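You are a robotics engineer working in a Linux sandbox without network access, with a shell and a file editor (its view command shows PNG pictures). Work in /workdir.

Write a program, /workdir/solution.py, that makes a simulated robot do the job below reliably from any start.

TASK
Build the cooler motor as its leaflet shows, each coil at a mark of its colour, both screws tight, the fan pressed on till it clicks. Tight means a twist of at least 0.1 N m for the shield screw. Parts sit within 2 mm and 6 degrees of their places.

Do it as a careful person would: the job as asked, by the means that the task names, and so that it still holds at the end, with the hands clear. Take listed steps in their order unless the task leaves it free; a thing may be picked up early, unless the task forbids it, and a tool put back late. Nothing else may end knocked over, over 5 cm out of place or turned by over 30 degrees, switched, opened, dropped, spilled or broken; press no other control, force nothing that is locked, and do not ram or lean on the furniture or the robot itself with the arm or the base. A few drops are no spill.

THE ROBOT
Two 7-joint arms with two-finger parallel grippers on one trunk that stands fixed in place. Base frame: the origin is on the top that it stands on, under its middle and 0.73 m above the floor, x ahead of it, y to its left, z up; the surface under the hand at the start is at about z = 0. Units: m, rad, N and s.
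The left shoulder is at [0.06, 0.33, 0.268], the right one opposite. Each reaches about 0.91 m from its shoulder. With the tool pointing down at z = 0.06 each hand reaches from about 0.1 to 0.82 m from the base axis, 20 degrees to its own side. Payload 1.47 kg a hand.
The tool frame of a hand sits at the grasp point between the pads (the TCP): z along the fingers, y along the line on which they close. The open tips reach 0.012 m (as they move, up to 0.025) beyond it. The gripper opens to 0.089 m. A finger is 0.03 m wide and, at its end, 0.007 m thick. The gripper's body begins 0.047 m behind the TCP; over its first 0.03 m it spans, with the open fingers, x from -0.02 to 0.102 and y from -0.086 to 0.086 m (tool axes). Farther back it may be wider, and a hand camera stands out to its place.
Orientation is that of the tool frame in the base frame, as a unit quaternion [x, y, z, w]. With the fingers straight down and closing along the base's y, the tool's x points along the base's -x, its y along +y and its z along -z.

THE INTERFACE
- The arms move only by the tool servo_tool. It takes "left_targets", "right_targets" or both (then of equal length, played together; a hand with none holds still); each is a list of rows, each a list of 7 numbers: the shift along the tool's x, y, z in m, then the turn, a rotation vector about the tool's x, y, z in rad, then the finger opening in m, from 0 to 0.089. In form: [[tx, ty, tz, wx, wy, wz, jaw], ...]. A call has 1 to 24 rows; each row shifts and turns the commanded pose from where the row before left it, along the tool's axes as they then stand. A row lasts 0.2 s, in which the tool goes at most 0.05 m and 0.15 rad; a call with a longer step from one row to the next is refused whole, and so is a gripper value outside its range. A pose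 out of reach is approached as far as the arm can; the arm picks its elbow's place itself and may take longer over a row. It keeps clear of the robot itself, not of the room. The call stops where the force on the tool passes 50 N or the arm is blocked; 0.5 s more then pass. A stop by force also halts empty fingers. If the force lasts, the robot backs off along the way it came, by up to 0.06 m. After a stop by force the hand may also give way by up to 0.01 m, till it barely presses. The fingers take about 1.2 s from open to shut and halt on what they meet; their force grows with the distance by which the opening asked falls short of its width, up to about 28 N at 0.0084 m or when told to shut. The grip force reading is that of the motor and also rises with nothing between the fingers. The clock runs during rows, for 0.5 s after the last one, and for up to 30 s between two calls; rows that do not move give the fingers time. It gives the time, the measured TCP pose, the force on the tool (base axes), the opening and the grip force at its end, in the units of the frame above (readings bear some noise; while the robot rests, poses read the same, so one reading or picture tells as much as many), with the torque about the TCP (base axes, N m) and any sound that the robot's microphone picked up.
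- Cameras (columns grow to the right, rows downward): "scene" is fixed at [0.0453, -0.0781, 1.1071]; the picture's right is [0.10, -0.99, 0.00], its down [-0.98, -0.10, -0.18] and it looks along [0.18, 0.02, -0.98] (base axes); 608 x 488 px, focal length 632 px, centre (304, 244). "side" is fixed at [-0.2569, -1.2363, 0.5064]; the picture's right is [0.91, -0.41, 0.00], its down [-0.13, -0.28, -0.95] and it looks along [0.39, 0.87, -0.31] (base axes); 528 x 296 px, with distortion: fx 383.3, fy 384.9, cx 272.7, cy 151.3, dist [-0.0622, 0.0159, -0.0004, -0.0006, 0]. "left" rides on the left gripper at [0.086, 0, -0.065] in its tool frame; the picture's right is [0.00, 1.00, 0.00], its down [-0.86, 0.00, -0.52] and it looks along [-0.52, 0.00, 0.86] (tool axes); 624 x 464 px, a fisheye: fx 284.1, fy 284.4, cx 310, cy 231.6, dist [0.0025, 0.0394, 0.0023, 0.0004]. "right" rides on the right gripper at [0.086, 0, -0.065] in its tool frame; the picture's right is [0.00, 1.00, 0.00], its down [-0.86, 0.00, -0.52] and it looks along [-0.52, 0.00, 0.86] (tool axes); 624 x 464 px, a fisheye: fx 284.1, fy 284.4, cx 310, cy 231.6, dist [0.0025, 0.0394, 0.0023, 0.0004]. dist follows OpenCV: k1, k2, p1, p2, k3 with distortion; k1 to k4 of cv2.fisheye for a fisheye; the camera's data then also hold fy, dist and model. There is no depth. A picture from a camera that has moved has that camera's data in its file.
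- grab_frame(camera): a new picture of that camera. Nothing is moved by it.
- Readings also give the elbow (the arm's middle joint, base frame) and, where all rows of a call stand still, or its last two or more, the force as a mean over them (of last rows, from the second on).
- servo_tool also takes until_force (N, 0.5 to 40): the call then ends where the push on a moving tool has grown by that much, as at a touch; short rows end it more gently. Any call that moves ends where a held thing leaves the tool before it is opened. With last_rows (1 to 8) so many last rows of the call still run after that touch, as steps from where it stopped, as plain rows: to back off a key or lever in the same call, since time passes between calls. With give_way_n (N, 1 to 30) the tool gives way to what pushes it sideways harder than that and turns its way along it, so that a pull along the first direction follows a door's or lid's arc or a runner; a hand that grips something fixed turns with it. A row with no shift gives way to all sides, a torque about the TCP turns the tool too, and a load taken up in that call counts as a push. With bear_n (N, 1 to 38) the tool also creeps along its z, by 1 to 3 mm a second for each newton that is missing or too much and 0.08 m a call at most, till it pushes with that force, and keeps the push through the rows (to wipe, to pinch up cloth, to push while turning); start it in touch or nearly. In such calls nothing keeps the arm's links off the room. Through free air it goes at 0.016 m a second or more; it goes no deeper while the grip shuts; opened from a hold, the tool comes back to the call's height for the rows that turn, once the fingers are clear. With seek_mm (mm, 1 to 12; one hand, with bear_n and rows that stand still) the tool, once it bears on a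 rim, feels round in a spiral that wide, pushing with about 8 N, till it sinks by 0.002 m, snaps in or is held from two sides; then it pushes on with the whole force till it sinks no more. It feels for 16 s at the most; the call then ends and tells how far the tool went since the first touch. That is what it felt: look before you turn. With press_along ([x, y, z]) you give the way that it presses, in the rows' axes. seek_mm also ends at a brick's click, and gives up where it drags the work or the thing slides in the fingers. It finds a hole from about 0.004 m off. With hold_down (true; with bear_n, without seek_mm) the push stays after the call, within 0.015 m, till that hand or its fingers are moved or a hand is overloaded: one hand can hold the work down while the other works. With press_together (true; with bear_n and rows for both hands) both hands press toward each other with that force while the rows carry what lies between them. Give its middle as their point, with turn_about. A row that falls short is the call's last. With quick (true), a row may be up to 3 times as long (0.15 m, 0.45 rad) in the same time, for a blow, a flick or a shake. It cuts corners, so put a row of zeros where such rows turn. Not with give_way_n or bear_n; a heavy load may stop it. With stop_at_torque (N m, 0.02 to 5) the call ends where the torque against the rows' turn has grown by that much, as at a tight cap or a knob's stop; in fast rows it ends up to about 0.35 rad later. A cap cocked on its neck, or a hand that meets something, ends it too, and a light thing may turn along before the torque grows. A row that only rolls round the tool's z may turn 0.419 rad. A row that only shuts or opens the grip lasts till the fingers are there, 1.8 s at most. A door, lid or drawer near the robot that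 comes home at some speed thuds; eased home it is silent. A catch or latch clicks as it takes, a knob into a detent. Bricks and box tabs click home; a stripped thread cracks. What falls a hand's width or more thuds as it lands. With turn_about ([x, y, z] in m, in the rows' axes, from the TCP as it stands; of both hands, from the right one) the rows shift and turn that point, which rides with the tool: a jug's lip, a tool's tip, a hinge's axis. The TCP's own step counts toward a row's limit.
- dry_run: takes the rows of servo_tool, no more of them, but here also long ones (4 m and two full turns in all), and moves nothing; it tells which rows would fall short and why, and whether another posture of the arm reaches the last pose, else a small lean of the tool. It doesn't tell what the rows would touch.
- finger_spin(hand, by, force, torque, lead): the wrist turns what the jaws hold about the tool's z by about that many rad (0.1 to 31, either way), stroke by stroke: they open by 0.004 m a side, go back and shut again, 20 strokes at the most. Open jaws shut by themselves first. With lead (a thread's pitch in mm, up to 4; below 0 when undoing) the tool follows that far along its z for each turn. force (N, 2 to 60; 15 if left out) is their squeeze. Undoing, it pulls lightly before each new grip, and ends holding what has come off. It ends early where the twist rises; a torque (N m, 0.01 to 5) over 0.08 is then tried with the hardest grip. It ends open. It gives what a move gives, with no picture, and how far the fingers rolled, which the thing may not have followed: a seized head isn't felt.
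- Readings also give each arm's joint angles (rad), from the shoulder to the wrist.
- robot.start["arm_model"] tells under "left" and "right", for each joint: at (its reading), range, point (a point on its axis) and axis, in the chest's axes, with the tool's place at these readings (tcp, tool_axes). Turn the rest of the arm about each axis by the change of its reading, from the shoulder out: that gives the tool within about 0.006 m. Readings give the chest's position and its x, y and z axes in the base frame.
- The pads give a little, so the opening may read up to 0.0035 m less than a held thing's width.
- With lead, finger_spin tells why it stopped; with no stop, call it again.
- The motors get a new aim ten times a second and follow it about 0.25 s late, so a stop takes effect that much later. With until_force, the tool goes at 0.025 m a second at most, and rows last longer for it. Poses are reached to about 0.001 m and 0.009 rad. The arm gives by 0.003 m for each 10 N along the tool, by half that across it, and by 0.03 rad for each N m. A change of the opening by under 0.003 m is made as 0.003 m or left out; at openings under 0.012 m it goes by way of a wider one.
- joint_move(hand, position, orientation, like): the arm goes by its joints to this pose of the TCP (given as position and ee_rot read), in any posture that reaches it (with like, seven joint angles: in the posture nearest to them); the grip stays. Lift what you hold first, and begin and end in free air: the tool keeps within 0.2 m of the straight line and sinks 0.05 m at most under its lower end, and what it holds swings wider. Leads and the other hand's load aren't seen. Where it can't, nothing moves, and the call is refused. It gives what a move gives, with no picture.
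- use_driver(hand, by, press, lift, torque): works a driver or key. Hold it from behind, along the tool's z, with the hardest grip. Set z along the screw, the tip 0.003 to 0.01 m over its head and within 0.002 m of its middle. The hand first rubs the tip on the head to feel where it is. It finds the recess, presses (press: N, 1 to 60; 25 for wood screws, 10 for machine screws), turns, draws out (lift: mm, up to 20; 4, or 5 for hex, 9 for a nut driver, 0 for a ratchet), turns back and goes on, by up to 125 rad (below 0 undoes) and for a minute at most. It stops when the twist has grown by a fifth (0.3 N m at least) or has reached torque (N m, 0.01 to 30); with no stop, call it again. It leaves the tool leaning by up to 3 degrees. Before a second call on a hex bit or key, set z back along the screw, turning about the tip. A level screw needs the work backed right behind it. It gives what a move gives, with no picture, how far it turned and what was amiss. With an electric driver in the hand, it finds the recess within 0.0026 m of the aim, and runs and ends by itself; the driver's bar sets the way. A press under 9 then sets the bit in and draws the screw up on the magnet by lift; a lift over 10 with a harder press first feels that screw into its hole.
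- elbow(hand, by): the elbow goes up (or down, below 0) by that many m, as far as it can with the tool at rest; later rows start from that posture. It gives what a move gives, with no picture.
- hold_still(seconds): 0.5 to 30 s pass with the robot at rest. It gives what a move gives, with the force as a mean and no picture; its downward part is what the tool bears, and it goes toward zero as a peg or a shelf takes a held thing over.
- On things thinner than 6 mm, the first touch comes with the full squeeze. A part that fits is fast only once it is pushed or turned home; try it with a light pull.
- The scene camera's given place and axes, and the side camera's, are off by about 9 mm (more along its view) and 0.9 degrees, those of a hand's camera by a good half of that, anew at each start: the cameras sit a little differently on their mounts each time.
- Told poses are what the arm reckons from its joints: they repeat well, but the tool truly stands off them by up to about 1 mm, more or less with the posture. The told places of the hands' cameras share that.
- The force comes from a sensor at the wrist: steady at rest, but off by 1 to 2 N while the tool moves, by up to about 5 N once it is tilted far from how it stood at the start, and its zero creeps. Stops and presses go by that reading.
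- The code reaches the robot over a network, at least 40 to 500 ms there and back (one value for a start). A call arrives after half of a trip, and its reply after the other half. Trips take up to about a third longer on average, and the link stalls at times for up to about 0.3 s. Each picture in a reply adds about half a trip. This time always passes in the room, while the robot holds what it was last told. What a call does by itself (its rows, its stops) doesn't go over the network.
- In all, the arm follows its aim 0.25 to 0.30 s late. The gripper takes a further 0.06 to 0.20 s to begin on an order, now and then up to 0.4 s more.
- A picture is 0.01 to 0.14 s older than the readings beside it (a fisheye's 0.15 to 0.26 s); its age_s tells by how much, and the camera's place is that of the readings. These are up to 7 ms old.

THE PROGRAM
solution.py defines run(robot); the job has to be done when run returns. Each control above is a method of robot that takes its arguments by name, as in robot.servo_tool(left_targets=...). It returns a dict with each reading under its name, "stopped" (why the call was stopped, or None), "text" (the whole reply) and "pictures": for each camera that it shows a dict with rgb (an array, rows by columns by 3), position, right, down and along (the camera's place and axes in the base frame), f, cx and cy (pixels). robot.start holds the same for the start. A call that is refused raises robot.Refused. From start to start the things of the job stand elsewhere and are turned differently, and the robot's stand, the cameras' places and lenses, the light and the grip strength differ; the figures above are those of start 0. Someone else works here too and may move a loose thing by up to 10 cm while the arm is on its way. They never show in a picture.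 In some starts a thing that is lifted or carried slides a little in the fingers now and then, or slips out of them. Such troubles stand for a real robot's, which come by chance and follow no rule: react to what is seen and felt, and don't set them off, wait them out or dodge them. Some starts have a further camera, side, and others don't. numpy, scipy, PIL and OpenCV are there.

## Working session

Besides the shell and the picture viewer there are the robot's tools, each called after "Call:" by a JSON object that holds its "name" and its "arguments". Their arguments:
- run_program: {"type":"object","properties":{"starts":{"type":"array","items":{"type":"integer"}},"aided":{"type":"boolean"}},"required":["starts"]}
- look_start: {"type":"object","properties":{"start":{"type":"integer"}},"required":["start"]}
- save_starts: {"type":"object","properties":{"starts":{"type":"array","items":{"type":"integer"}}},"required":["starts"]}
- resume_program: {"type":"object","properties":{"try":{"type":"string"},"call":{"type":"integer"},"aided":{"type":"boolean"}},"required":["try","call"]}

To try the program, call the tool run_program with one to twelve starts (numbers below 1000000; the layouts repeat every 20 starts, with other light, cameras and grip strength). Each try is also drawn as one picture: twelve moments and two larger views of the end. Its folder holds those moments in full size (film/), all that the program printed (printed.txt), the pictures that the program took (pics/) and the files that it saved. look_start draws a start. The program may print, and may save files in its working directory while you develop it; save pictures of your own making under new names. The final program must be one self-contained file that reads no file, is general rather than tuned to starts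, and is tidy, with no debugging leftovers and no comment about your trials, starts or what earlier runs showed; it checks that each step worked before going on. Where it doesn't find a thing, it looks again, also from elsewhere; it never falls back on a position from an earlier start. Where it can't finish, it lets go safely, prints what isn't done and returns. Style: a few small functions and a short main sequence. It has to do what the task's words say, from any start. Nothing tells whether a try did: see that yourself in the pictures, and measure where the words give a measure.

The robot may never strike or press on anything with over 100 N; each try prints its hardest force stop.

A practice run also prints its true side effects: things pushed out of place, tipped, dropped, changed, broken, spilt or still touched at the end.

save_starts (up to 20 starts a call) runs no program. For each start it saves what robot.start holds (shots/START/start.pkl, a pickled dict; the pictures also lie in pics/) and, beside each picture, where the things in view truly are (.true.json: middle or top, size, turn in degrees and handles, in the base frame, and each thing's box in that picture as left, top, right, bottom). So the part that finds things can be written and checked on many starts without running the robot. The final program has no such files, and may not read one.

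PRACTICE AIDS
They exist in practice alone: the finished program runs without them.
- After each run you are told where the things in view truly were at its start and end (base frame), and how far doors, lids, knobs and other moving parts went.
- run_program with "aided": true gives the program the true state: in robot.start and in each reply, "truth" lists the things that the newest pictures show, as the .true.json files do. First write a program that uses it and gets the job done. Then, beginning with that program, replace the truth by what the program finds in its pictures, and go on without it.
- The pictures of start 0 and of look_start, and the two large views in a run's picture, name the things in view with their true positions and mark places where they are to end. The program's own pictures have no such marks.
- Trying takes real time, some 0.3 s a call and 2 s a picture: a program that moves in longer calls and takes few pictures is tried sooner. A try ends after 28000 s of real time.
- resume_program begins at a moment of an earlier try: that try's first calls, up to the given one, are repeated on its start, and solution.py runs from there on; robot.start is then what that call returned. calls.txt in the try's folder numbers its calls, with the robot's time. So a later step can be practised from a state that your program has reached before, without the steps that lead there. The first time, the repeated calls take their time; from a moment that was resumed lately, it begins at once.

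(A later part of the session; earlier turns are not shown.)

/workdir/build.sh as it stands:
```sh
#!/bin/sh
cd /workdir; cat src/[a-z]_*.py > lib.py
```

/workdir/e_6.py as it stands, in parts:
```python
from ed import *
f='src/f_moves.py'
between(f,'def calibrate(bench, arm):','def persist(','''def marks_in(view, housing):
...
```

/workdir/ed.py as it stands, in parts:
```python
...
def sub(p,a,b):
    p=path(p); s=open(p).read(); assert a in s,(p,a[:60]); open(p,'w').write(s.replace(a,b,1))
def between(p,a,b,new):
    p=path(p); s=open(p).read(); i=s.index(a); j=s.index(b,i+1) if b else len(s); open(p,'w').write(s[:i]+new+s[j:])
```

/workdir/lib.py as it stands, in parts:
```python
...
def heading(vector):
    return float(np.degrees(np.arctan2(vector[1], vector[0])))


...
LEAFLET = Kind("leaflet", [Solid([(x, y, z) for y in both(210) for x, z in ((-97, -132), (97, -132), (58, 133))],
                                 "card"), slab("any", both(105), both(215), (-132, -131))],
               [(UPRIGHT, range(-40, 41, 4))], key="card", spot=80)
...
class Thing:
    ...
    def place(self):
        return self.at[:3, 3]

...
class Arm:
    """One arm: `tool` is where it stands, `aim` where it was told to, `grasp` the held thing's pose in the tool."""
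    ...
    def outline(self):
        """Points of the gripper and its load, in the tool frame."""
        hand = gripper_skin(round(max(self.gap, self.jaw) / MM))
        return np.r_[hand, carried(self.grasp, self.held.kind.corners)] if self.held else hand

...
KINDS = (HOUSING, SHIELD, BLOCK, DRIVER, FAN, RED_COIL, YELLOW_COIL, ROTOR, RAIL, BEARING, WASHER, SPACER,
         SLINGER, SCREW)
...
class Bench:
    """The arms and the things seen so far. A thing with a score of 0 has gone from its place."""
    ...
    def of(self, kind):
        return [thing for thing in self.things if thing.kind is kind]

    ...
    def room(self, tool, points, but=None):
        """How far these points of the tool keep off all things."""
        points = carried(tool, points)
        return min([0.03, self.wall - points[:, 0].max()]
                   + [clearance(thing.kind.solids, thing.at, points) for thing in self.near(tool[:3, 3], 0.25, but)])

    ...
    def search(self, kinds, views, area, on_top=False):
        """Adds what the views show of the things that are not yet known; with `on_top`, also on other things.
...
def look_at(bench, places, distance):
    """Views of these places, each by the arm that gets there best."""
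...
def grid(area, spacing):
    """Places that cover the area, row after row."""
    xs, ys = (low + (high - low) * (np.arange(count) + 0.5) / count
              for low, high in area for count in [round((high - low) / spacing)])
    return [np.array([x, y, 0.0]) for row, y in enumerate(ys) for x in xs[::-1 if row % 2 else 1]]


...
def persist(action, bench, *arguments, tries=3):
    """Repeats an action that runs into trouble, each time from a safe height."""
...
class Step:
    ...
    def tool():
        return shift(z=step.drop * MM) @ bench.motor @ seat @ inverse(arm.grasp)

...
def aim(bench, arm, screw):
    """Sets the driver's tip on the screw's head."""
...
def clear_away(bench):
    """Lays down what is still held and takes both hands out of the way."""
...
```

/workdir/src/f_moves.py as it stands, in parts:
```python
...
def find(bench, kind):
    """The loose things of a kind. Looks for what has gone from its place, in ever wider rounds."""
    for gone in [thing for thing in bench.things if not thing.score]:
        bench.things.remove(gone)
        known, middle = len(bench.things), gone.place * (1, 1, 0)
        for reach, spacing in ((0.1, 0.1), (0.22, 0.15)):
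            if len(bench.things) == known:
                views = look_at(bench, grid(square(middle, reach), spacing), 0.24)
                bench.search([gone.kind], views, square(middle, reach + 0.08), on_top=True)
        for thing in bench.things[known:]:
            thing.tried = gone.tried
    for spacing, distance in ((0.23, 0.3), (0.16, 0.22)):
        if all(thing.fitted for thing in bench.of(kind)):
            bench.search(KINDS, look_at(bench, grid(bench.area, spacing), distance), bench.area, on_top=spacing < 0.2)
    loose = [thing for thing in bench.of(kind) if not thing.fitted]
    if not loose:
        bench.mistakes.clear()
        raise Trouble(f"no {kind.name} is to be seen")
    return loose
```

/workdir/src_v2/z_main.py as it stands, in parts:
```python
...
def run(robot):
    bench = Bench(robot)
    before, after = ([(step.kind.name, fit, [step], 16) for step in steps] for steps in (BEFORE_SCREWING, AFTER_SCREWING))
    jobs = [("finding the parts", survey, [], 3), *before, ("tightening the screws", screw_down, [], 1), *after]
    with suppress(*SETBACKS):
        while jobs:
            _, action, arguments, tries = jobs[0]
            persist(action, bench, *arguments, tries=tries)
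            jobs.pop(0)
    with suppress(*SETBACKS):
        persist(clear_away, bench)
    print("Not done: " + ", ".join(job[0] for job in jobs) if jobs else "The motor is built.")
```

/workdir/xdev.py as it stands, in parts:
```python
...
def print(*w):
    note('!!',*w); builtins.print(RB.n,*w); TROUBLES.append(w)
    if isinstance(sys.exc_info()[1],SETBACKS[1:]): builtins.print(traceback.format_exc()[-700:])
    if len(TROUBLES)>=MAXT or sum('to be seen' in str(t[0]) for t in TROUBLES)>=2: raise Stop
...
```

```bash
cd /workdir; grep -n "SETBACKS\|class Trouble" -A2 src/[a-d]_*.py | head -30; sed -n 1,206p src/d_arm.py | sed -n 60,206p
```

```text
src/d_arm.py:9:class Trouble(Exception):
src/d_arm.py-10-    """A step did not go as planned and has to be tried anew."""
src/d_arm.py-11-
--
src/d_arm.py:13:SETBACKS = Trouble, ArithmeticError, LookupError, ValueError  # a poor picture may leave nothing to reckon with
src/d_arm.py-14-
src/d_arm.py-15-
        mount = np.mean(self.mounts, axis=0)
        self.mount = pose(Rotation.from_matrix(mount[:3, :3]).as_matrix(), mount[:3, 3])
        return View(picture, told_pose(picture) @ inverse(self.mount), self.gap, self.offset, links)

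    def unmasked(self, view):
        """The same view with the held thing left in it."""
        return View(view.picture, view.tool, self.gap, self.offset)

    def outline(self):
        """Points of the gripper and its load, in the tool frame."""
        hand = gripper_skin(round(max(self.gap, self.jaw) / MM))
        return np.r_[hand, carried(self.grasp, self.held.kind.corners)] if self.held else hand

    def links(self, with_hand):
        pivots = self.chain(self.angles[None])[1][0]
        hand = [tube(pivots[4], self.tool[:3, 3], 110)] if with_hand else []
        return [tube(pivots[1], pivots[3], 65), tube(pivots[3], pivots[4], 65)] + hand

    def chain(self, angles):
        """For rows of joint angles: the tool poses, a point on each joint's axis, and these axes."""
        at, pivots, axes = np.tile(np.eye(4), (len(angles), 1, 1)), [], []
        for pivot, axis, change in zip(self.pivots, self.axes, (angles - self.zero).T):
            pivots.append(at[:, :3, :3] @ pivot + at[:, :3, 3])
            axes.append(at[:, :3, :3] @ axis)
            joint = np.tile(np.eye(4), (len(angles), 1, 1))
            joint[:, :3, :3] = Rotation.from_rotvec(change[:, None] * axis).as_matrix()
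            joint[:, :3, 3] = pivot - joint[:, :3, :3] @ pivot
            at = at @ joint
        return at @ self.zero_tool, np.stack(pivots, 1), np.stack(axes, 1)

    def postures(self, tools):
        """Joint angles for each tool pose, and how awkward they are (infinite where out of reach)."""
        tools = np.array(tools)
        wrists = tools[:, :3, 3] - 0.25 * tools[:, :3, 2] - self.base
        angles = np.tile([0, 0.2, 0, 1.4, 0, 1.2, 0], (len(tools), 1))
        angles[:, 0] = np.arctan2(wrists[:, 1], wrists[:, 0]) * self.axes[0, 2]
        at, _, axes = self.chain(angles)
        angles[:, 6] = np.arctan2((np.cross(at[:, :3, 0], tools[:, :3, 0]) * axes[:, 6]).sum(1),
                                  (at[:, :3, 0] * tools[:, :3, 0]).sum(1))
        ease, bounded = np.array([1, 1, 0.15, 1, 1, 1, 1]), [1, 3, 5]
        for _ in range(25):
            at, pivots, axes = self.chain(angles)
            turning = Rotation.from_matrix(tools[:, :3, :3] @ at[:, :3, :3].transpose(0, 2, 1)).as_rotvec()
            error = np.c_[tools[:, :3, 3] - at[:, :3, 3], 0.3 * turning]
            rates = np.concatenate([np.cross(axes, at[:, None, :3, 3] - pivots), 0.3 * axes], 2) * ease[:, None]
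            step = (rates @ np.linalg.solve(rates.transpose(0, 2, 1) @ rates + 1e-4 * np.eye(6), error[..., None]))[..., 0]
            angles += ease * step / np.maximum(1, 2 * np.abs(step).max(1, keepdims=True))
            angles[:, bounded] = np.clip(angles[:, bounded], *(self.limits[bounded] + (0.08, -0.08)).T)
        angles = (angles + np.pi) % (2 * np.pi) - np.pi
        spare = np.minimum(angles - self.limits[:, 0], self.limits[:, 1] - angles)
        stretch = np.linalg.norm(pivots[:, 4] - pivots[:, 1], axis=1)
        cost = (np.abs(angles[:, 2]) + 0.3 * np.abs(angles[:, 4]) + 3 * np.maximum(0.4 - spare, 0).sum(1)
                + 30 * np.maximum(stretch - 0.6, 0) + 0.05 * np.abs(angles[:, 6]))
        reached = (np.linalg.norm(error, axis=1) < 0.001) & (spare.min(1) > 0.07) & (stretch < LONGEST_STRETCH)
        return angles, np.where(reached, cost, np.inf)

    def own_leeway(self, tools, gap):
        """For each pose: how far the fingers keep outside of what the robot forbids round this arm's column."""
        tips = [(0, y, finger_reach(gap) - 0.007) for y in both(gap / 2 + 0.002)]
        knuckles = [(0, y, -0.029) for y in both(gap / 4 + 0.056)]
        return np.min([level_distance(tools, points, self.base + (x, 0, 0)) - radius
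                       for points, radius in ((tips, 0.086), (knuckles, 0.066)) for x in (0.017, 0, -0.026)], axis=0)

    def short_of(self, tool):
        return length(step_between(self.tool, tool) * (1, 1, 1, 0.1, 0.1, 0.1))

    def jump(self, tool, angles):
        """Goes there by the joints; False if the robot finds no way."""
        try:
            reply = self.read(self.robot.joint_move(
                hand=self.side, position=tool[:3, 3].tolist(), like=np.clip(angles, *self.limits.T).tolist(),
                orientation=Rotation.from_matrix(tool[:3, :3]).as_quat().tolist()))
        except self.robot.Refused:
            return False
        arrived = self.short_of(tool) < 0.004
        self.aim, self.parked = tool if arrived else self.tool, False
        if "force" in (reply["stopped"] or ""):
            raise Trouble(f"the {self.side} arm met something")
        return arrived

    def rows(self, rows, **options):
        targets = [[*map(float, row), float(self.jaw)] for row in rows]
        try:
            return self.read(self.robot.servo_tool(**{f"{self.side}_targets": targets}, **options))
        except self.robot.Refused as refusal:
            raise Trouble(f"a move of the {self.side} arm was refused ({refusal})") from refusal

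    def feel(self, tool, force=3, pace=0.0012):
        """Goes there in a straight line at `pace` m a row till it meets that force; gives the way left."""
        whole = step_between(self.aim, tool)
        count = int(max(length(whole[:3]) / pace, length(whole[3:]) / 0.14)) + 1
        way = [nudged(self.aim, whole * index / count) for index in range(count + 1)]
        for first in range(0, count, 24):
            part = way[first:first + 25]
            stopped = self.rows([step_between(np.eye(4), inverse(a) @ b) for a, b in zip(part, part[1:])],
                                **{"until_force": force} if force else {})["stopped"]
            self.aim, self.parked = part[-1], False
            if stopped:
                along = unit(whole[:3] + 1e-9)
                on_line = shift(*along * (along @ (self.tool - self.aim)[:3, 3])) @ self.aim
                self.aim = on_line if "row's line" in stopped else self.tool
                break
        self.halted = bool(stopped)
        if not stopped and self.short_of(self.aim) > 0.002:
            self.aim = self.tool
        return self.short_of(tool)

    def slide(self, tool, force=None):
        """Goes there in a straight line that should be free."""
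        if self.feel(tool, force, pace=0.025) > 0.004 and (self.halted or self.feel(tool, force, pace=0.025) > 0.004):
            raise Trouble(f"the {self.side} hand was held up")

    def hop_down(self, enough, force=3):
        """Touches down here and round about, without dragging anything along, till the tool gets lower than
        `enough`; True if it did, else it ends where it got lowest."""
        def touch(aside):
            self.feel(shift(*aside, self.tool[2, 3] + 0.003 - start[2, 3]) @ start, force=None, pace=0.004)
            self.feel(shift(z=enough - 0.003 - self.aim[2, 3]) @ self.aim, force)
            note("hop", (aside * 1e3).round(1), round((self.tool[2, 3] - enough) * 1e3, 1))
            return self.tool[2, 3]

        start, heights = self.aim, []
        for aside in HOPS:
            heights.append(touch(aside))
            if heights[-1] < enough:
                return True
        return touch(HOPS[np.argmin(heights)]) < enough

    def rise(self, height):
        self.feel(shift(z=height) @ self.aim, force=None, pace=0.02)

    def grip(self, opening):
        if opening != self.jaw:
            self.jaw = min(opening, OPEN)
            self.rows([np.zeros(6)])

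    def hold(self):
        return Hold(inverse(self.grasp), self.gap, 0, self.gap + SPARE + 0.001)

    def release(self):
        self.held = None
        self.grip(self.hold().opening)

    def wiggle(self, force, reach_mm):
        """Presses down with that force while feeling round in a spiral."""
        self.rows([np.zeros(6)] * 8, bear_n=force, press_along=(-self.tool[2, :3]).tolist(), seek_mm=reach_mm)
        self.aim = self.tool
```

```bash
cd /workdir; ls runs/044_start129 | head; grep -n -i "stop\|force" runs/044_start129/calls.txt | grep -v "until_force" | head -20 | cut -c1-260; echo; head -3 runs/044_start129/calls.txt | cut -c1-300; cat runs/044_start129/printed.txt | uniq -c | head -30 | cut -c1-160
```

```text
calls.txt
film
film.png
off.pkl
pics
printed.txt
solution.py

1 0.1 s grab_frame
2 0.5 s grab_frame
3 12.2 s joint_move
      1 the washer is not where it was; trying again
      1 the red coil is not where it was; trying again
     15 no red coil is to be seen; trying again
      1 no red coil is to be seen
      1 Not done: red coil, yellow coil, yellow coil, yellow coil, yellow coil, rotor, spacer, bearing, shield, screw, screw, tightening the screws, slinger, fa
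```

```bash
cd /workdir; grep -v "grab_frame$\|joint_move$\|servo_tool$" runs/044_start129/calls.txt | head -30 | cut -c1-220; wc -l runs/044_start129/calls.txt; cat t95.py | head -30; cat re41.py
```

```text
1609 runs/044_start129/calls.txt
import sys,glob,os,json
run=sys.argv[1]
pics=sorted(glob.glob(f'runs/{run}/pics/*.png'),key=lambda f:int(os.path.basename(f).split('_')[0]))
pics=[p for p in pics if not os.path.basename(p).startswith('000')]
calls=[l.split() for l in open(f'runs/{run}/calls.txt')]
grabs=[c for c in calls if c[3].startswith('grab')]
print(len(pics),len(grabs),len(calls))
a,b=int(sys.argv[2]),int(sys.argv[3])
print(' '.join(f"{g[0]}@{g[1]}={os.path.basename(p)[:-4]}" for g,p in zip(grabs,pics) if a<=int(g[0])<=b))
from dev import *
import os
def pic_list(run):
    ps=sorted(glob.glob(f'/workdir/runs/{run}/pics/*.png'),key=lambda f:int(os.path.basename(f).split('_')[0]))
    return [p[:-4] for p in ps if not os.path.basename(p).startswith('000')]
def get_pic(p):
    d=json.load(open(p+'.json')); d['rgb']=cv2.imread(p+'.png')[...,::-1].copy(); return d
def get_view(p,off,gap=0.089,links=()):
    pic=get_pic(p); v=View(pic,told_pose(pic)@inverse(MOUNT),gap,off,links); v.name=os.path.basename(p); return v
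def start_housing(run):
    n=int(run.split('start')[1])
    B=Bench(Fake(n)); vs=[get_view(p,np.zeros(6)) for p in pic_list(run)[:8]]
    B.search([HOUSING],vs[:2],B.area); return B.of(HOUSING)[0].at
def calib(run):
    f=f'/workdir/runs/{run}/off.pkl'
    if os.path.exists(f): return pickle.load(open(f,'rb'))
    H=start_housing(run); ps=pic_list(run)[2:]; offs={}
    T=Thing(HOUSING,H)
    for side in ('left','right'):
        off=np.zeros(6); vs=[get_view(p,off) for p in ps if p.endswith(side)][:6]
        all(measure_mount(off,T,vs)>a for a in (.3,.4,.8)); offs[side]=off; offs['H']=T.at
    pickle.dump(offs,open(f,'wb')); return offs
def yaw(at): return round(float(heading(at[:3,0])),1)
```

```bash
cd /workdir; cat xdev.py | head -40; cat > x_exp3.py <<'EOF'


def run(robot):
    import time
    bench = Bench(robot)
    plain = Arm.read
    def read(self, reply):
        if isinstance(reply, dict) and reply.get("stopped") and "force" in reply["stopped"]:
            print("STOP", self.side, reply["t"], reply["stopped"][:150], np.round(reply[self.side + "_position"], 3), np.round(reply[self.side + "_ee_rot"], 2),
                  np.round(reply[self.side + "_ft_force"], 0), "from", self.aim[:3, 3].round(3), self.aim[:3, 2].round(2))
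        return plain(self, reply)
    Arm.read = read
    jump = Arm.jump
    def told(self, tool, angles):
        print("jump", self.side, tool[:3, 3].round(3), tool[:3, 2].round(2), round(heading(tool[:3, 0])), round(bench.room(tool, self.outline()), 3))
        return jump(self, tool, angles)
    Arm.jump = told
    persist(survey, bench)
    print("leaflet", [(t.place.round(3), round(heading(t.at[:3, 0]))) for t in bench.of(LEAFLET)], bench.wall, bench.area)
    print([(t.kind.name, t.place.round(3).tolist(), round(t.score, 2)) for t in bench.things])
    for spacing, distance in ((0.23, 0.3), (0.16, 0.22)):
        print("ROUND", spacing)
        look_at(bench, grid(bench.area, spacing), distance)
    clear_away(bench)
EOF
./build.sh; cat lib.py x_exp3.py > solution.py; python -c "import solution"
```

```text
# ---- development harness
import sys, pickle, time, os, copy, traceback, builtins
np.set_printoptions(precision=4,suppress=True,linewidth=200)
LOG=open('log.txt','w'); SN=[]; RB=None
def note(*w): builtins.print(f'{RB.n:4d}',*w,file=LOG,flush=True)
class Stop(Exception): pass
TROUBLES=[]; MAXT=14
def print(*w):
    note('!!',*w); builtins.print(RB.n,*w); TROUBLES.append(w)
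    if isinstance(sys.exc_info()[1],SETBACKS[1:]): builtins.print(traceback.format_exc()[-700:])
    if len(TROUBLES)>=MAXT or sum('to be seen' in str(t[0]) for t in TROUBLES)>=2: raise Stop
class Proxy:
    def __init__(s,robot): s.r=robot; s.start=robot.start; s.Refused=robot.Refused; s.n=0; s.truth=robot.start.get('truth'); s.t=0
    def __getattr__(s,name):
        f=getattr(s.r,name)
        def g(**k):
            s.n+=1
            try: r=f(**k)
            except s.Refused as e: s.n-=1; note('REFUSED',name,k.get('hand'),np.round(k.get('position',0),3),np.round(k.get('orientation',0),2),np.round(k.get('like',0),2),str(e)[:150]); raise
            s.truth=r.get('truth',s.truth); s.t=r.get('t',s.t)
            x=[l[:150] for l in r['text'].split('\n') if l and not l.startswith(('t:','left_','right_','chest','truth','picture','stops so far','head pan')) and 'joints allow' not in l]
            if x and name!='grab_frame':
                h='left' if 'left_targets' in k or k.get('hand')=='left' else 'right'
                note('   .',name,h[0],x,np.round(r[h+'_ft_force'],1))
            return r
        return g
def snap(view,kind,at,tag,n=160):
    p=Patch(view,at[:3,3],1.25*kind.radius+0.006,n); im=np.clip(255*(np.maximum(p.rgb,0)/255)**(1/1.4),0,255).astype(np.uint8)
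    f=kind.regions[p.draw(kind.solids,at)[1]]; e=(f!=np.roll(f,1,0))|(f!=np.roll(f,1,1)); im[e]=(im[e]*0.55+np.array([0,255,0])*0.45)
    im[~p.free]=im[~p.free]*0.75+np.array([0,0,50]); im=np.ascontiguousarray(im[::-1,::-1]); cv2.putText(im,f'{RB.n} {tag}',(2,11),0,0.4,(255,255,0),1); SN.append(im)
KN={'washer':WASHER,'bearing':BEARING,'red pole':RED_COIL,'yellow pole':YELLOW_COIL,'rotor spacer':SPACER,'cage rotor':ROTOR,'motor shield':SHIELD,'shield screw':SCREW,'slinger':SLINGER,'fan':FAN,'screwdriver':DRIVER,'frame':HOUSING}
def tru(thing):
    c=[t for t in RB.truth or [] if next((k for n,k in KN.items() if n in t['name']),None) is thing.kind]
    if c:
        t=min(c,key=lambda t:length(thing.place-t['centre'])); note('      true-est',((t['centre']-thing.place)*1e3).round(1),'yaw',t['yaw'],round(heading(thing.at[:3,0])),'tilt',t['tilt'])
VIEWS=[]
def keep(view,tag,things=()):
    pic=dict(view.picture); pic['rgb']=cv2.imencode('.jpg',pic['rgb'],[1,97,cv2.IMWRITE_JPEG_SAMPLING_FACTOR,cv2.IMWRITE_JPEG_SAMPLING_FACTOR_444])[1]; VIEWS.append((RB.n,tag,pic,view.tool,view.offset.copy(),np.packbits(view.free>0),[(t.kind.name,t.at.copy(),t.score,t.fitted) for t in things]))
```

Call:
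{"name": "run_program", "arguments": {"starts": [129,123]}}

```text
start 129: the program ran to its end; ended at 371 s after 144 calls; force stops 0; side effects: none; picture: runs/045_start129/film.png
truly, at the start (base frame, m): blued spring washer middle [0.19, -0.122, 0.015], turned -90.0 degrees; sealed motor bearing middle [0.19, -0.177, 0.018], turned -90.0 degrees; red pole coil middle [0.168, 0.091, 0.02], turned 9.0 degrees; yellow pole coil middle [0.264, 0.19, 0.02], turned -86.0 degrees; red pole coil middle [0.139, 0.204, 0.02], turned -20.0 degrees; yellow pole coil middle [0.194, 0.219, 0.02], turned 12.0 degrees; red pole coil middle [0.153, 0.361, 0.02], turned 45.0 degrees; yellow pole coil middle [0.256, 0.304, 0.02], turned -24.0 degrees; red pole coil middle [0.271, 0.499, 0.02], turned 38.0 degrees; yellow pole coil middle [0.229, 0.372, 0.02], turned -48.0 degrees; cage rotor middle [0.057, -0.192, 0.042], turned 101.0 degrees; brass rotor spacer middle [0.083, 0.067, 0.005], turned 82.0 degrees; sealed motor bearing middle [0.19, -0.233, 0.018], turned -90.0 degrees; upper motor shield middle [0.385, 0.225, 0.013], turned -10.0 degrees; black water slinger middle [0.243, -0.07, 0.003], turned 142.0 degrees; shield screw middle [0.414, -0.337, 0.004], turned -16.0 degrees
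truly, at the end (base frame, m): blued spring washer middle [0.19, -0.122, 0.015], turned -90.0 degrees; sealed motor bearing middle [0.19, -0.177, 0.018], turned -90.0 degrees; red pole coil middle [0.168, 0.091, 0.02], turned 9.0 degrees; yellow pole coil middle [0.264, 0.19, 0.02], turned -86.0 degrees; red pole coil middle [0.139, 0.204, 0.02], turned -20.0 degrees; yellow pole coil middle [0.194, 0.219, 0.02], turned 12.0 degrees; red pole coil middle [0.153, 0.361, 0.02], turned 45.0 degrees; yellow pole coil middle [0.256, 0.304, 0.02], turned -24.0 degrees; red pole coil middle [0.271, 0.499, 0.02], turned 38.0 degrees; yellow pole coil middle [0.229, 0.372, 0.02], turned -48.0 degrees; cage rotor middle [0.057, -0.192, 0.042], turned 101.0 degrees; brass rotor spacer middle [0.083, 0.067, 0.005], turned 82.0 degrees; sealed motor bearing middle [0.19, -0.233, 0.018], turned -90.0 degrees; upper motor shield middle [0.385, 0.225, 0.013], turned -10.0 degrees; black water slinger middle [0.243, -0.07, 0.003], turned 142.0 degrees; shield screw middle [0.414, -0.337, 0.004], turned -16.0 degrees
   0.209] [ 0.19 -0.32 -0.93] -60 0.03
jump left [0.092 0.064 0.209] [-0.32  0.19 -0.93] 150 0.03
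jump left [0.298 0.075 0.209] [-0.   -0.37 -0.93] -90 0.03
jump left [0.503 0.072 0.209] [ 0.32 -0.19 -0.93] -30 0.03
jump left [0.502 0.292 0.209] [ 0.37 -0.   -0.93] 0 0.03
jump left [0.302 0.286 0.209] [-0.19  0.32 -0.93] 120 0.03
jump left [0.092 0.52  0.209] [-0.32 -0.19 -0.93] -150 0.03
jump left [0.298 0.523 0.209] [-0.   -0.37 -0.93] -90 0.03
jump left [0.503 0.512 0.209] [ 0.32  0.19 -0.93] 30 0.03
jump left [0.24  0.561 0.42 ] [ 0. -0. -1.] 30 0.03
jump right [ 0.302 -0.387  0.204] [-0.19  0.32 -0.93] 120 0.03
jump right [ 0.501 -0.38   0.204] [ 0.37 -0.   -0.93] 0 0.03
jump right [ 0.093 -0.152  0.204] [-0.32 -0.19 -0.93] -150 0.03
ROUND 0.16
jump right [ 0.237 -0.402  0.137] [-0.32 -0.19 -0.93] -150 0.03
jump right [ 0.388 -0.43   0.137] [-0.19  0.32 -0.93] 120 0.03
jump right [ 0.515 -0.412  0.137] [ 0.37 -0.   -0.93] 0 0.03
jump right [ 0.515 -0.252  0.137] [ 0.37 -0.   -0.93] 0 0.03
jump right [ 0.388 -0.234  0.137] [-0.19 -0.32 -0.93] -120 0.03
jump right [ 0.236 -0.263  0.137] [-0.32  0.19 -0.93] 150 0.03
jump right [ 0.118 -0.092  0.139] [-0.64  0.   -0.77] 180 0.03
jump right [ 0.239 -0.092  0.137] [-0.37  0.   -0.93] 180 0.03
jump right [ 0.377 -0.071  0.137] [-0.   -0.37 -0.93] -90 0.03
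jump right [ 0.486 -0.121  0.139] [ 0.56  0.32 -0.77] 30 0.03
jump right [0.367 0.05  0.137] [ 0.19  0.32 -0.93] 60 0.03
jump right [0.208 0.05  0.137] [ 0.19  0.32 -0.93] 60 0.03
jump right [0.11  0.097 0.139] [-0.56 -0.32 -0.77] -150 0.03
jump right [0.367 0.21  0.137] [ 0.19  0.32 -0.93] 60 0.03
jump right [0.478 0.228 0.139] [ 0.64 -0.   -0.77] 0 0.03
jump right [ 0.428 -0.364  0.333] [ 0.13 -0.4  -0.91] -22 0.03
jump right [ 0.24  -0.561  0.42 ] [-0. -0. -1.] -30 0.03
jump left [0.485 0.098 0.139] [ 0.56 -0.32 -0.77] -30 0.03
jump left [0.178 0.198 0.199] [ 0.56  0.32 -0.77] 30 0.03
jump left [0.095 0.214 0.319] [ 0.26  0.44 -0.86] 60 0.024
jump left [0.219 0.208 0.137] [ 0.    0.37 -0.93] 90 0.03
jump left [0.516 0.388 0.137] [ 0.37 -0.   -0.93] 0 0.03
jump left [0.387 0.405 0.137] [-0.19 -0.32 -0.93] -120 0.03
jump left [0.236 0.378 0.137] [-0.32  0.19 -0.93] 150 0.03
jump left [0.042 0.558 0.137] [ 0.32 -0.19 -0.93] -30 0.03
jump left [0.239 0.548 0.137] [-0.37  0.   -0.93] 180 0.03
jump left [0.377 0.568 0.137] [-0.   -0.37 -0.93] -90 0.03
jump left [0.519 0.538 0.137] [ 0.32  0.19 -0.93] 30 0.03
jump left [0.24  0.561 0.42 ] [ 0. -0. -1.] 30 0.03

start 123: the program ran to its end; ended at 416 s after 149 calls; force stops 0; side effects: none; picture: runs/045_start123/film.png
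truly, at the start (base frame, m): blued spring washer middle [0.19, -0.122, 0.015], turned -90.0 degrees; sealed motor bearing middle [0.19, -0.177, 0.018], turned -90.0 degrees; red pole coil middle [0.088, 0.084, 0.02], turned -121.0 degrees; yellow pole coil middle [0.216, 0.12, 0.02], turned 21.0 degrees; red pole coil middle [0.137, 0.233, 0.02], turned 73.0 degrees; yellow pole coil middle [0.241, 0.186, 0.02], turned 11.0 degrees; red pole coil middle [0.234, 0.249, 0.02], turned 37.0 degrees; yellow pole coil middle [0.337, 0.377, 0.02], turned -42.0 degrees; red pole coil middle [0.159, 0.482, 0.02], turned 109.0 degrees; yellow pole coil middle [0.338, 0.48, 0.02], turned -16.0 degrees; cage rotor middle [0.185, 0.028, 0.042], turned -71.0 degrees; brass rotor spacer middle [0.095, -0.035, 0.005], turned -166.0 degrees; sealed motor bearing middle [0.19, -0.233, 0.018], turned -90.0 degrees; upper motor shield middle [0.356, 0.228, 0.013], turned 93.0 degrees; black water slinger middle [0.093, -0.103, 0.003], turned 15.0 degrees; shield screw middle [0.352, -0.121, 0.004], turned -46.0 degrees
truly, at the end (base frame, m): blued spring washer middle [0.19, -0.122, 0.015], turned -90.0 degrees; sealed motor bearing middle [0.19, -0.177, 0.018], turned -90.0 degrees; red pole coil middle [0.088, 0.084, 0.02], turned -121.0 degrees; yellow pole coil middle [0.216, 0.12, 0.02], turned 21.0 degrees; red pole coil middle [0.137, 0.233, 0.02], turned 73.0 degrees; yellow pole coil middle [0.241, 0.186, 0.02], turned 11.0 degrees; red pole coil middle [0.234, 0.249, 0.02], turned 37.0 degrees; yellow pole coil middle [0.337, 0.377, 0.02], turned -42.0 degrees; red pole coil middle [0.159, 0.482, 0.02], turned 109.0 degrees; yellow pole coil middle [0.338, 0.48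, 0.02], turned -16.0 degrees; cage rotor middle [0.185, 0.028, 0.042], turned -71.0 degrees; brass rotor spacer middle [0.095, -0.035, 0.005], turned -166.0 degrees; sealed motor bearing middle [0.19, -0.233, 0.018], turned -90.0 degrees; upper motor shield middle [0.356, 0.228, 0.013], turned 93.0 degrees; black water slinger middle [0.093, -0.103, 0.003], turned 15.0 degrees; shield screw middle [0.352, -0.121, 0.004], turned -46.0 degrees
4] [-0.   -0.37 -0.93] -90 0.03
jump left [0.492 0.062 0.204] [ 0.32 -0.19 -0.93] -30 0.03
jump left [0.439 0.203 0.237] [ 0.31 -0.18 -0.93] -30 0.03
jump left [0.492 0.286 0.204] [ 0.32 -0.19 -0.93] -30 0.027
jump left [0.296 0.274 0.204] [-0.19  0.32 -0.93] 120 0.03
jump left [0.091 0.51  0.204] [-0.32 -0.19 -0.93] -150 0.03
jump left [0.292 0.514 0.204] [-0.   -0.37 -0.93] -90 0.03
jump left [0.492 0.502 0.204] [ 0.32  0.19 -0.93] 30 0.03
jump left [0.24  0.561 0.42 ] [ 0. -0. -1.] 30 0.03
jump right [ 0.298 -0.386  0.204] [-0.32 -0.19 -0.93] -150 0.03
jump right [ 0.491 -0.39   0.204] [ 0.37 -0.   -0.93] 0 0.03
jump right [ 0.091 -0.162  0.204] [-0.32 -0.19 -0.93] -150 0.03
ROUND 0.16
jump right [ 0.108 -0.451  0.139] [-0.56  0.32 -0.77] 150 0.03
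jump right [ 0.214 -0.443  0.137] [ 0.    0.37 -0.93] 90 0.03
jump right [ 0.387 -0.412  0.137] [-0.32 -0.19 -0.93] -150 0.03
jump right [ 0.504 -0.422  0.137] [ 0.37 -0.   -0.93] 0 0.03
jump right [ 0.504 -0.262  0.137] [ 0.37 -0.   -0.93] 0 0.03
jump right [ 0.38  -0.244  0.137] [-0.19 -0.32 -0.93] -120 0.03
jump right [ 0.232 -0.273  0.137] [-0.32  0.19 -0.93] 150 0.03
jump right [ 0.116 -0.102  0.139] [-0.64  0.   -0.77] 180 0.03
jump right [ 0.234 -0.102  0.137] [-0.37  0.   -0.93] 180 0.03
jump right [ 0.369 -0.082  0.137] [-0.   -0.37 -0.93] -90 0.03
jump right [ 0.475 -0.132  0.139] [ 0.56  0.32 -0.77] 30 0.03
jump right [0.467 0.058 0.139] [ 0.64 -0.   -0.77] 0 0.03
jump right [0.359 0.04  0.137] [ 0.19  0.32 -0.93] 60 0.03
jump right [0.203 0.04  0.137] [ 0.19  0.32 -0.93] 60 0.03
jump right [0.108 0.087 0.139] [-0.56 -0.32 -0.77] -150 0.03
jump right [0.359 0.2   0.137] [ 0.19  0.32 -0.93] 60 0.03
jump right [0.359 0.36  0.137] [ 0.19  0.32 -0.93] 60 0.03
jump right [ 0.451 -0.283  0.341] [ 0.19 -0.   -0.98] 14 0.03
jump right [ 0.24  -0.561  0.42 ] [-0. -0. -1.] -30 0.03
jump left [0.109 0.188 0.139] [-0.56  0.32 -0.77] 150 0.03
jump left [0.213 0.197 0.137] [ 0.    0.37 -0.93] 90 0.03
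jump left [0.474 0.247 0.139] [ 0.56 -0.32 -0.77] -30 0.027
jump left [0.504 0.308 0.192] [ 0.48 -0.21 -0.85] -15 0.03
jump left [0.504 0.378 0.137] [ 0.37 -0.   -0.93] 0 0.03
jump left [0.232 0.367 0.137] [-0.32  0.19 -0.93] 150 0.03
jump left [0.04  0.548 0.137] [ 0.32 -0.19 -0.93] -30 0.03
jump left [0.235 0.538 0.137] [-0.37  0.   -0.93] 180 0.03
jump left [0.369 0.559 0.137] [-0.   -0.37 -0.93] -90 0.03
jump left [0.507 0.527 0.137] [ 0.32  0.19 -0.93] 30 0.03
jump left [0.24  0.561 0.42 ] [ 0. -0. -1.] 30 0.03
```

```bash
cd /workdir; python - <<'EOF'
from ed import *
sub('src/d_arm.py', '''SETBACKS = Trouble,''', '''class Missing(Exception):
    """A part is nowhere to be seen, so that trying anew is of no use."""


SETBACKS = Trouble,''')
between('src/f_moves.py', '    for spacing, distance in ((0.23, 0.3), (0.16, 0.22)):', '    return loose', '''    for spacing, distance in ((0.23, 0.3), (0.16, 0.22), (0.2, 0.26), (0.14, 0.24)):
        if all(thing.fitted for thing in bench.of(kind)):
            bench.search(KINDS, look_at(bench, grid(bench.area, spacing), distance), bench.area, on_top=spacing < 0.22)
            bench.mistakes.clear()
    loose = [thing for thing in bench.of(kind) if not thing.fitted]
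    if not loose:
        print(f"no {kind.name} is to be seen")
        raise Missing
''')
sub('src/z_main.py', '''    with suppress(*SETBACKS):
        while jobs:''', '''    with suppress(Missing, *SETBACKS):
        while jobs:''')
EOF
tail -24 src/f_moves.py; cat ed.py; grep -n "find(" src/*.py
```

```text
    bench.place_leaflet(views)
    bench.search(KINDS, views, bench.area)


def find(bench, kind):
    """The loose things of a kind. Looks for what has gone from its place, in ever wider rounds."""
    for gone in [thing for thing in bench.things if not thing.score]:
        bench.things.remove(gone)
        known, middle = len(bench.things), gone.place * (1, 1, 0)
        for reach, spacing in ((0.1, 0.1), (0.22, 0.15)):
            if len(bench.things) == known:
                views = look_at(bench, grid(square(middle, reach), spacing), 0.24)
                bench.search([gone.kind], views, square(middle, reach + 0.08), on_top=True)
        for thing in bench.things[known:]:
            thing.tried = gone.tried
    for spacing, distance in ((0.23, 0.3), (0.16, 0.22), (0.2, 0.26), (0.14, 0.24)):
        if all(thing.fitted for thing in bench.of(kind)):
            bench.search(KINDS, look_at(bench, grid(bench.area, spacing), distance), bench.area, on_top=spacing < 0.22)
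            bench.mistakes.clear()
    loose = [thing for thing in bench.of(kind) if not thing.fitted]
    if not loose:
        print(f"no {kind.name} is to be seen")
        raise Missing
    return loose
def path(p): return 'src/'+p.removeprefix('src/').removesuffix('.py')+'.py'
def sub(p,a,b):
    p=path(p); s=open(p).read(); assert a in s,(p,a[:60]); open(p,'w').write(s.replace(a,b,1))
def between(p,a,b,new):
    p=path(p); s=open(p).read(); i=s.index(a); j=s.index(b,i+1) if b else len(s); open(p,'w').write(s[:i]+new+s[j:])
src/f_moves.py:278:def find(bench, kind):
src/g_handling.py:261:    things = sorted(find(bench, kind), key=lambda thing: 0.1 * len(thing.tried) - bench.merit(thing))
```

```bash
cd /workdir; cat src/i_driving.py
```

```text
# ---------------------------------------------------------------- the screwdriver

SIDE_HOLD, (END_HOLD, FLAT_HOLD) = HOLDS[DRIVER][0], holds(-60, 32, 13, leans=(180, -90))
PIVOT = np.array([0, 0, 0.012])  # held from behind, the driver can swing between the pads about this point of the tool
STROKE = 1.5 * np.pi  # three quarters of a turn, so that the bit meets the cross again
LOOSE_RECESS, TIGHT_RECESS = 0.0572, 0.0512  # the tip's height in the screw before and after


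def meeting(arm):
    """The driver's pose for passing it between this arm, which has it from the side, and the other."""
    side = np.sign(arm.base[1])
    return tool_down((0.33, side * 0.11, 0.22), side * 90, -45) @ inverse(SIDE_HOLD.tool)


def from_behind(arm):
    """Whether the arm holds the driver by the end of its handle."""
    return carried(inverse(arm.grasp), PIVOT)[2] < -0.037


def hand_over(bench, giver):
    """Passes the driver to the other hand, which takes it from the side if the giver has it from behind, and back."""
    taker, thing, back = bench.other(giver), giver.held, from_behind(giver)
    at = meeting(taker if back else giver)
    behind = max((at @ twin @ END_HOLD.tool for twin in DRIVER.twins), key=lambda tool: tool[0, 0])
    given, taken = (behind, at @ SIDE_HOLD.tool)[::1 if back else -1]
    hold = SIDE_HOLD if back else END_HOLD
    travel(bench, giver, given)
    track_held(giver, bench.look(giver), (3, 3, 3, 3, 3, 0.01) if back else (2, 0.3, 2, 1, 4, 1))
    giver.slide(DRIVER.nearest_twin(at, thing.at) @ inverse(giver.grasp))
    taker.grip(hold.width + 0.025)
    swing(bench, taker, taken @ shift(z=-0.1))
    try:
        giver.rows([np.zeros(6)])
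        taker.slide(taken, force=5)
        thing.at = taken @ inverse(hold.tool)
        close_on(taker, thing, hold)
    except Trouble:
        taker.slide(taken @ shift(z=-0.1))
        raise
    giver.held = None
    giver.grip(0.06)
    giver.slide(giver.aim @ shift(z=-0.1))
    return taker


def tip_over(bench, arm, place, tip):
    """(cost, pose) of the upright tool with its point `tip` at that place, the wrist wound back for a stroke."""
    tool = tool_down(place, heading(place - arm.base) + np.degrees(STROKE) / 2) @ shift(*-tip)
    return best_tool(bench, arm, [tool], END_HOLD.width, [tip], arm.held)[0], tool


def tip_of(arm, tool):
    return carried(tool @ arm.grasp, TIP)


def is_straight(arm):
    """Whether the driver is enough in line with the fingers not to swing farther when it is pressed on."""
    return abs(tip_of(arm, np.eye(4))[0]) < 0.008


def sight_handle(bench, arm):
    """Notices by its red and dark handle if the driver has swung or slid far between the pads."""
    def posed(move):
        return view.tool @ shift(*PIVOT + MM * move * (1, 0, 1)) @ turn("y", move[1]) @ shift(*-PIVOT) @ inverse(END_HOLD.tool)

    def score(at):
        colours = DRIVER.colours[patch.draw(DRIVER.solids, at)[1]]
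        return red[colours == "red"].sum() + dark[colours == "black"].sum()

    def best(moves):
        return max(moves, key=lambda move: score(posed(move)) - 0.05 * move[0] ** 2)

    view = arm.unmasked(bench.look(arm))
    patch = Patch(view, carried(view.tool, PIVOT), 0.09, 70)
    tint = tints(patch.rgb, patch.wood)
    red = votes(tint, "red") * patch.free
    dark = np.minimum(np.tanh(-4 * tint[2] - 2.4), -red) * patch.free
    move = best(np.array(list(product((-8, 0, 8), range(-56, 57, 8), range(-12, 37, 12)))))
    for size in (1, 1, 1, 0.5):
        move = best(move + size * np.array(list(product((0, -4, 4), (0, -3, 3), (0, -4, 4)))))
    fits = [refine(DRIVER, at, [view], (3, 0.3, 3, 0.5, 4, 0.5), axes=view.tool[:3, :3])
            for at in (posed(move), view.tool @ arm.grasp)]
    note("handle", move, [(carried(inverse(view.tool) @ at, TIP) * 1e3).round().tolist() + [round(e), round(score(at))] for at, e in fits])
    at = max(fits, key=lambda fit: max(fit[1], 1) * score(fit[0]))[0]
    if length(carried(at, TIP) - tip_of(arm, view.tool)) > 0.018:
        arm.grasp = inverse(view.tool) @ at


def lay_flat(bench, arm):
    """Lays down the driver that is held from behind: with its tip aslant on the bench, it swings between the pads."""
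    for poses in free_poses(bench, arm.held, 0):
        for at in poses:
            cost, at = handiest(bench, arm, arm.held, [at], FLAT_HOLD)
            low = at @ FLAT_HOLD.tool
            high = low @ turn("y", -45)
            high = shift(*carried(at, TIP) + (0, 0, 0.012) - tip_of(arm, high)) @ high
            if cost + best_tool(bench, arm, [high], arm.gap, but=arm.held)[0] < 8:
                travel(bench, arm, raised(high, arm.outline()))
                come_down(arm, high)
                if arm.feel(low, force=20, pace=0.005) > 0.008:
                    raise Trouble("the driver would not lie down")
                arm.held.at, arm.held = at, None
                arm.grip(FLAT_HOLD.opening)
                return lift(arm)
    raise Trouble("there is no spot for the driver")


def hand_back(bench, arm):
    """Gets the driver out of the hand that has it from behind: into the other, which is given, or else on the bench."""
    try:
        return hand_over(bench, arm)
    except Trouble:
        if not arm.held:
            raise
    sight_handle(bench, arm)
    return lay_flat(bench, arm)


def take_driver(bench):
    """Gets the driver into a hand that reaches both screws, held straight from behind; gives that arm."""
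    arm = holder(bench)
    if arm and from_behind(arm):
        sight_handle(bench, arm)
        if is_straight(arm):
            return arm
        arm = hand_back(bench, arm)
    tip = carried(inverse(END_HOLD.tool), TIP)
    costs = {arm: max(tip_over(bench, arm, screw.place, tip)[0] for screw in bench.of(SCREW)) for arm in bench.arms}
    goals = {giver: [meeting(giver)] for giver in bench.arms if costs[bench.other(giver)] < min(costs.values()) + 1.5}
    if not goals:
        raise Trouble("neither hand reaches the screws with the driver")
    if arm and (arm not in goals or where_to(bench, arm, goals[arm]) is None):
        set_aside(bench, arm)
    return hand_over(bench, holder(bench) or fetch(bench, DRIVER, goals))


def sight_tip(arm, views):
    """Finds the driver's dark tip in pictures with different backgrounds."""
    def darkness(view):
        def brightness(*spots):
            return np.mean([picked(image, view.pixels(carried(view.tool, tips + np.array(spot) * MM))) for spot in spots], 0)
        image = tints(view.rgb, view.wood)[2]
        beside = [brightness((0, y, -4), (0, y, -12)) for y in both(5.5)] + [brightness((-4, -1.5, 0), (-4, 1.5, 0), (-6, 0, 0))]
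        return np.min(beside, axis=0) - brightness(*product([0], (-1, 0, 1), (-3, -6)))

    def point_at(tip):
        arm.grasp = pose(Rotation.align_vectors([tip - PIVOT], [(0, 0, 1)])[0].as_matrix(), tip) @ shift(*-TIP)

    x, y = np.meshgrid(np.arange(-0.03, 0.03, 0.0005), np.arange(-0.01, 0.01, 0.0005))
    tips = np.dstack([x, y, np.full(x.shape, tip_of(arm, np.eye(4))[2])])
    point_at(tips.reshape(-1, 3)[np.min([darkness(view) for view in views], axis=0).argmax()])
    fits = [inverse(view.tool) @ refine(BIT, view.tool @ arm.grasp @ shift(*TIP), [arm.unmasked(view)],
                                        (1, 1, 0.01, 0.3, 0.3, 0.01), axes=view.tool[:3, :3])[0] for view in views]
    note("tip", (tip_of(arm, np.eye(4)) * 1e3).round(1), (np.array(fits)[:, :2, 3] * 1e3).round(1).tolist())
    point_at(np.mean(fits, axis=0)[:3, 3])


def gauge(bench, arm, screw):
    """Measures the driver in the hand: its length by touching the bench near the screw, its tip by sight."""
    spots = sorted(grid(square(screw.place, 0.16), 0.04), key=lambda spot: length(spot - screw.place))
    for spot in (spot for spot in spots if bench.room(shift(*spot), level_shifts(0.01, 3), arm.held) > 0.025):
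        cost, tool = tip_over(bench, arm, spot, tip_of(arm, np.eye(4)))
        if cost < 4:
            break
    travel(bench, arm, raised(tool, arm.outline()))
    come_down(arm, shift(z=0.025) @ tool)
    if arm.feel(shift(z=-0.02) @ tool) < 0.002:
        raise Trouble("the driver's tip did not meet the bench")
    note("driver longer by", round(tip_of(arm, arm.tool)[2] * 1e3, 1))
    arm.grasp = shift(z=tip_of(arm, arm.tool)[2]) @ arm.grasp
    arm.rise(0.03)
    view = bench.look(arm)
    arm.slide(shift(0.008, 0.008, 0.01) @ arm.aim)
    sight_tip(arm, [view, bench.look(arm)])
    if not is_straight(arm):
        raise Trouble("the driver has swung between the pads")


def aim(bench, arm, screw):
    """Sets the driver's tip on the screw's head."""
    gauge(bench, arm, screw)
    tool = tip_over(bench, arm, screw.place, tip_of(arm, np.eye(4)))[1]
    views = [look_over(bench, arm, tool, bench.lead.place)]
    bench.track_motor(views)
    come_down(arm, shift(z=0.035) @ tool)
    views.append(bench.look(arm))
    bench.track_motor(views)
    for height in (0.02, 0.016):
        arm.slide(shift(*screw.place + (0, 0, height) - tip_of(arm, views[-1].tool)) @ arm.aim, force=3)
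        views.append(bench.look(arm))
    if arm.feel(shift(*screw.place - tip_of(arm, views[-1].tool)) @ arm.aim) < 0.001:
        raise Trouble("the driver missed the screw")
    note("touched", (tip_of(arm, arm.tool) * 1e3).round(1), (screw.place * 1e3).round(1))


def find_recess(arm, level):
    """Feels round on the head if the tip stands well above the level that it should have in the recess.
    A stroke about a point beside the true tip swings the driver, so the way felt tells where that tip is."""
    high, before = tip_of(arm, arm.tool)[2] - level, arm.aim
    if high > 0.0018:
        arm.hop_down(arm.tool[2, 3] - min(high - 0.0012, 0.0018))
        x, y, _ = (before - arm.aim)[:2, 3] @ arm.aim[:2, :3]
        arm.grasp = shift((y + x) / 2, (y - x) / 2) @ arm.grasp


def spin(arm, angle, calls=2, **options):
    """Turns the driver about its tip, the slower the more calls it may take; gives what stopped it."""
    rows = [(0, 0, 0, 0, 0, angle / calls / 17)] * 17
    for _ in range(calls):
        stop = arm.rows(rows, turn_about=tip_of(arm, np.eye(4)).tolist(), **options)["stopped"]
        if stop:
            break
    arm.aim = arm.tool
    return stop


def tighten(bench, screw):
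    """Drives a screw stroke by stroke till its head is down and the twist has grown."""
    arm = take_driver(bench)
    aim(bench, arm, screw)
    level = TIGHT_RECESS if screw.tried else LOOSE_RECESS
    for _ in range(12):
        find_recess(arm, level)
        start, before = arm.aim, tip_of(arm, arm.tool)[2]
        if not arm.halted or before < level - 0.003:
            raise Trouble("the driver has slid in the hand or off the screw")
        screw.tried += (start,)
        stop = spin(arm, STROKE, 4 if min(before, level) < TIGHT_RECESS + 0.0012 else 2, bear_n=10, stop_at_torque=0.2)
        level = tip_of(arm, arm.tool)[2]
        note("stroke", round(before * 1e3, 1), ((tip_of(arm, arm.tool) - screw.place * (1, 1, 0)) * 1e3).round(1), stop)
        arm.rise(0.011)
        if stop and "torque" in stop and abs(level - TIGHT_RECESS) < 0.0016:
            return
        if stop or level < max(before - 0.0045, TIGHT_RECESS - 0.002):
            break
        spin(arm, -STROKE)
        arm.aim = shift(z=arm.tool[2, 3] - start[2, 3]) @ start
        arm.feel(shift(z=level - before - 0.004) @ start)
    raise Trouble("the screw is not tight yet")


def return_driver(bench):
    """Lays the driver back where it lay."""
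    if bench.home is None:
        return
    poses = [shift(*aside) @ nudged(bench.home, np.array([0, 0, 0, 0, 0, angle]))
             for aside in level_shifts(0.012, 2) for angle in (-0.15, 0, 0.15)]
    arm = holder(bench)
    if arm and from_behind(arm):
        sight_handle(bench, arm)
        arm = hand_back(bench, arm)
    if arm and where_to(bench, arm, poses) is None:
        set_aside(bench, arm)
    arm = holder(bench) or fetch(bench, DRIVER, dict.fromkeys(bench.arms, poses))
    at = where_to(bench, arm, poses)
    if at is None:
        raise Trouble("the driver has to be taken another way")
    lay_down(bench, arm, at)
```

```bash
cd /workdir; python - <<'EOF'
from ed import *
between('src/f_moves.py', '    for spacing, distance in ((0.23, 0.3), (0.16, 0.22), (0.2', '', '''    for spacing, distance, afresh in ((0.23, 0.3, False), (0.16, 0.22, False), (0.2, 0.26, True), (0.14, 0.24, True)):
        if all(thing.fitted for thing in bench.of(kind)):
            bench.mistakes = [] if afresh else bench.mistakes
            bench.search(KINDS, look_at(bench, grid(bench.area, spacing), distance), bench.area, on_top=spacing < 0.22)
    loose = [thing for thing in bench.of(kind) if not thing.fitted]
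    if not loose:
        print(f"no {kind.name} is to be seen")
        raise Missing
    return loose
''')
EOF
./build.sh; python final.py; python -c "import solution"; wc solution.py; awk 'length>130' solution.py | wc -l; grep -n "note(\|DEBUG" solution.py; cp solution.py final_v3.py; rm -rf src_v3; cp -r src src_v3
```

```text
unused: []
unused methods: []
2148 lines; longest 130 
  2147  13540 108577 solution.py
0
```

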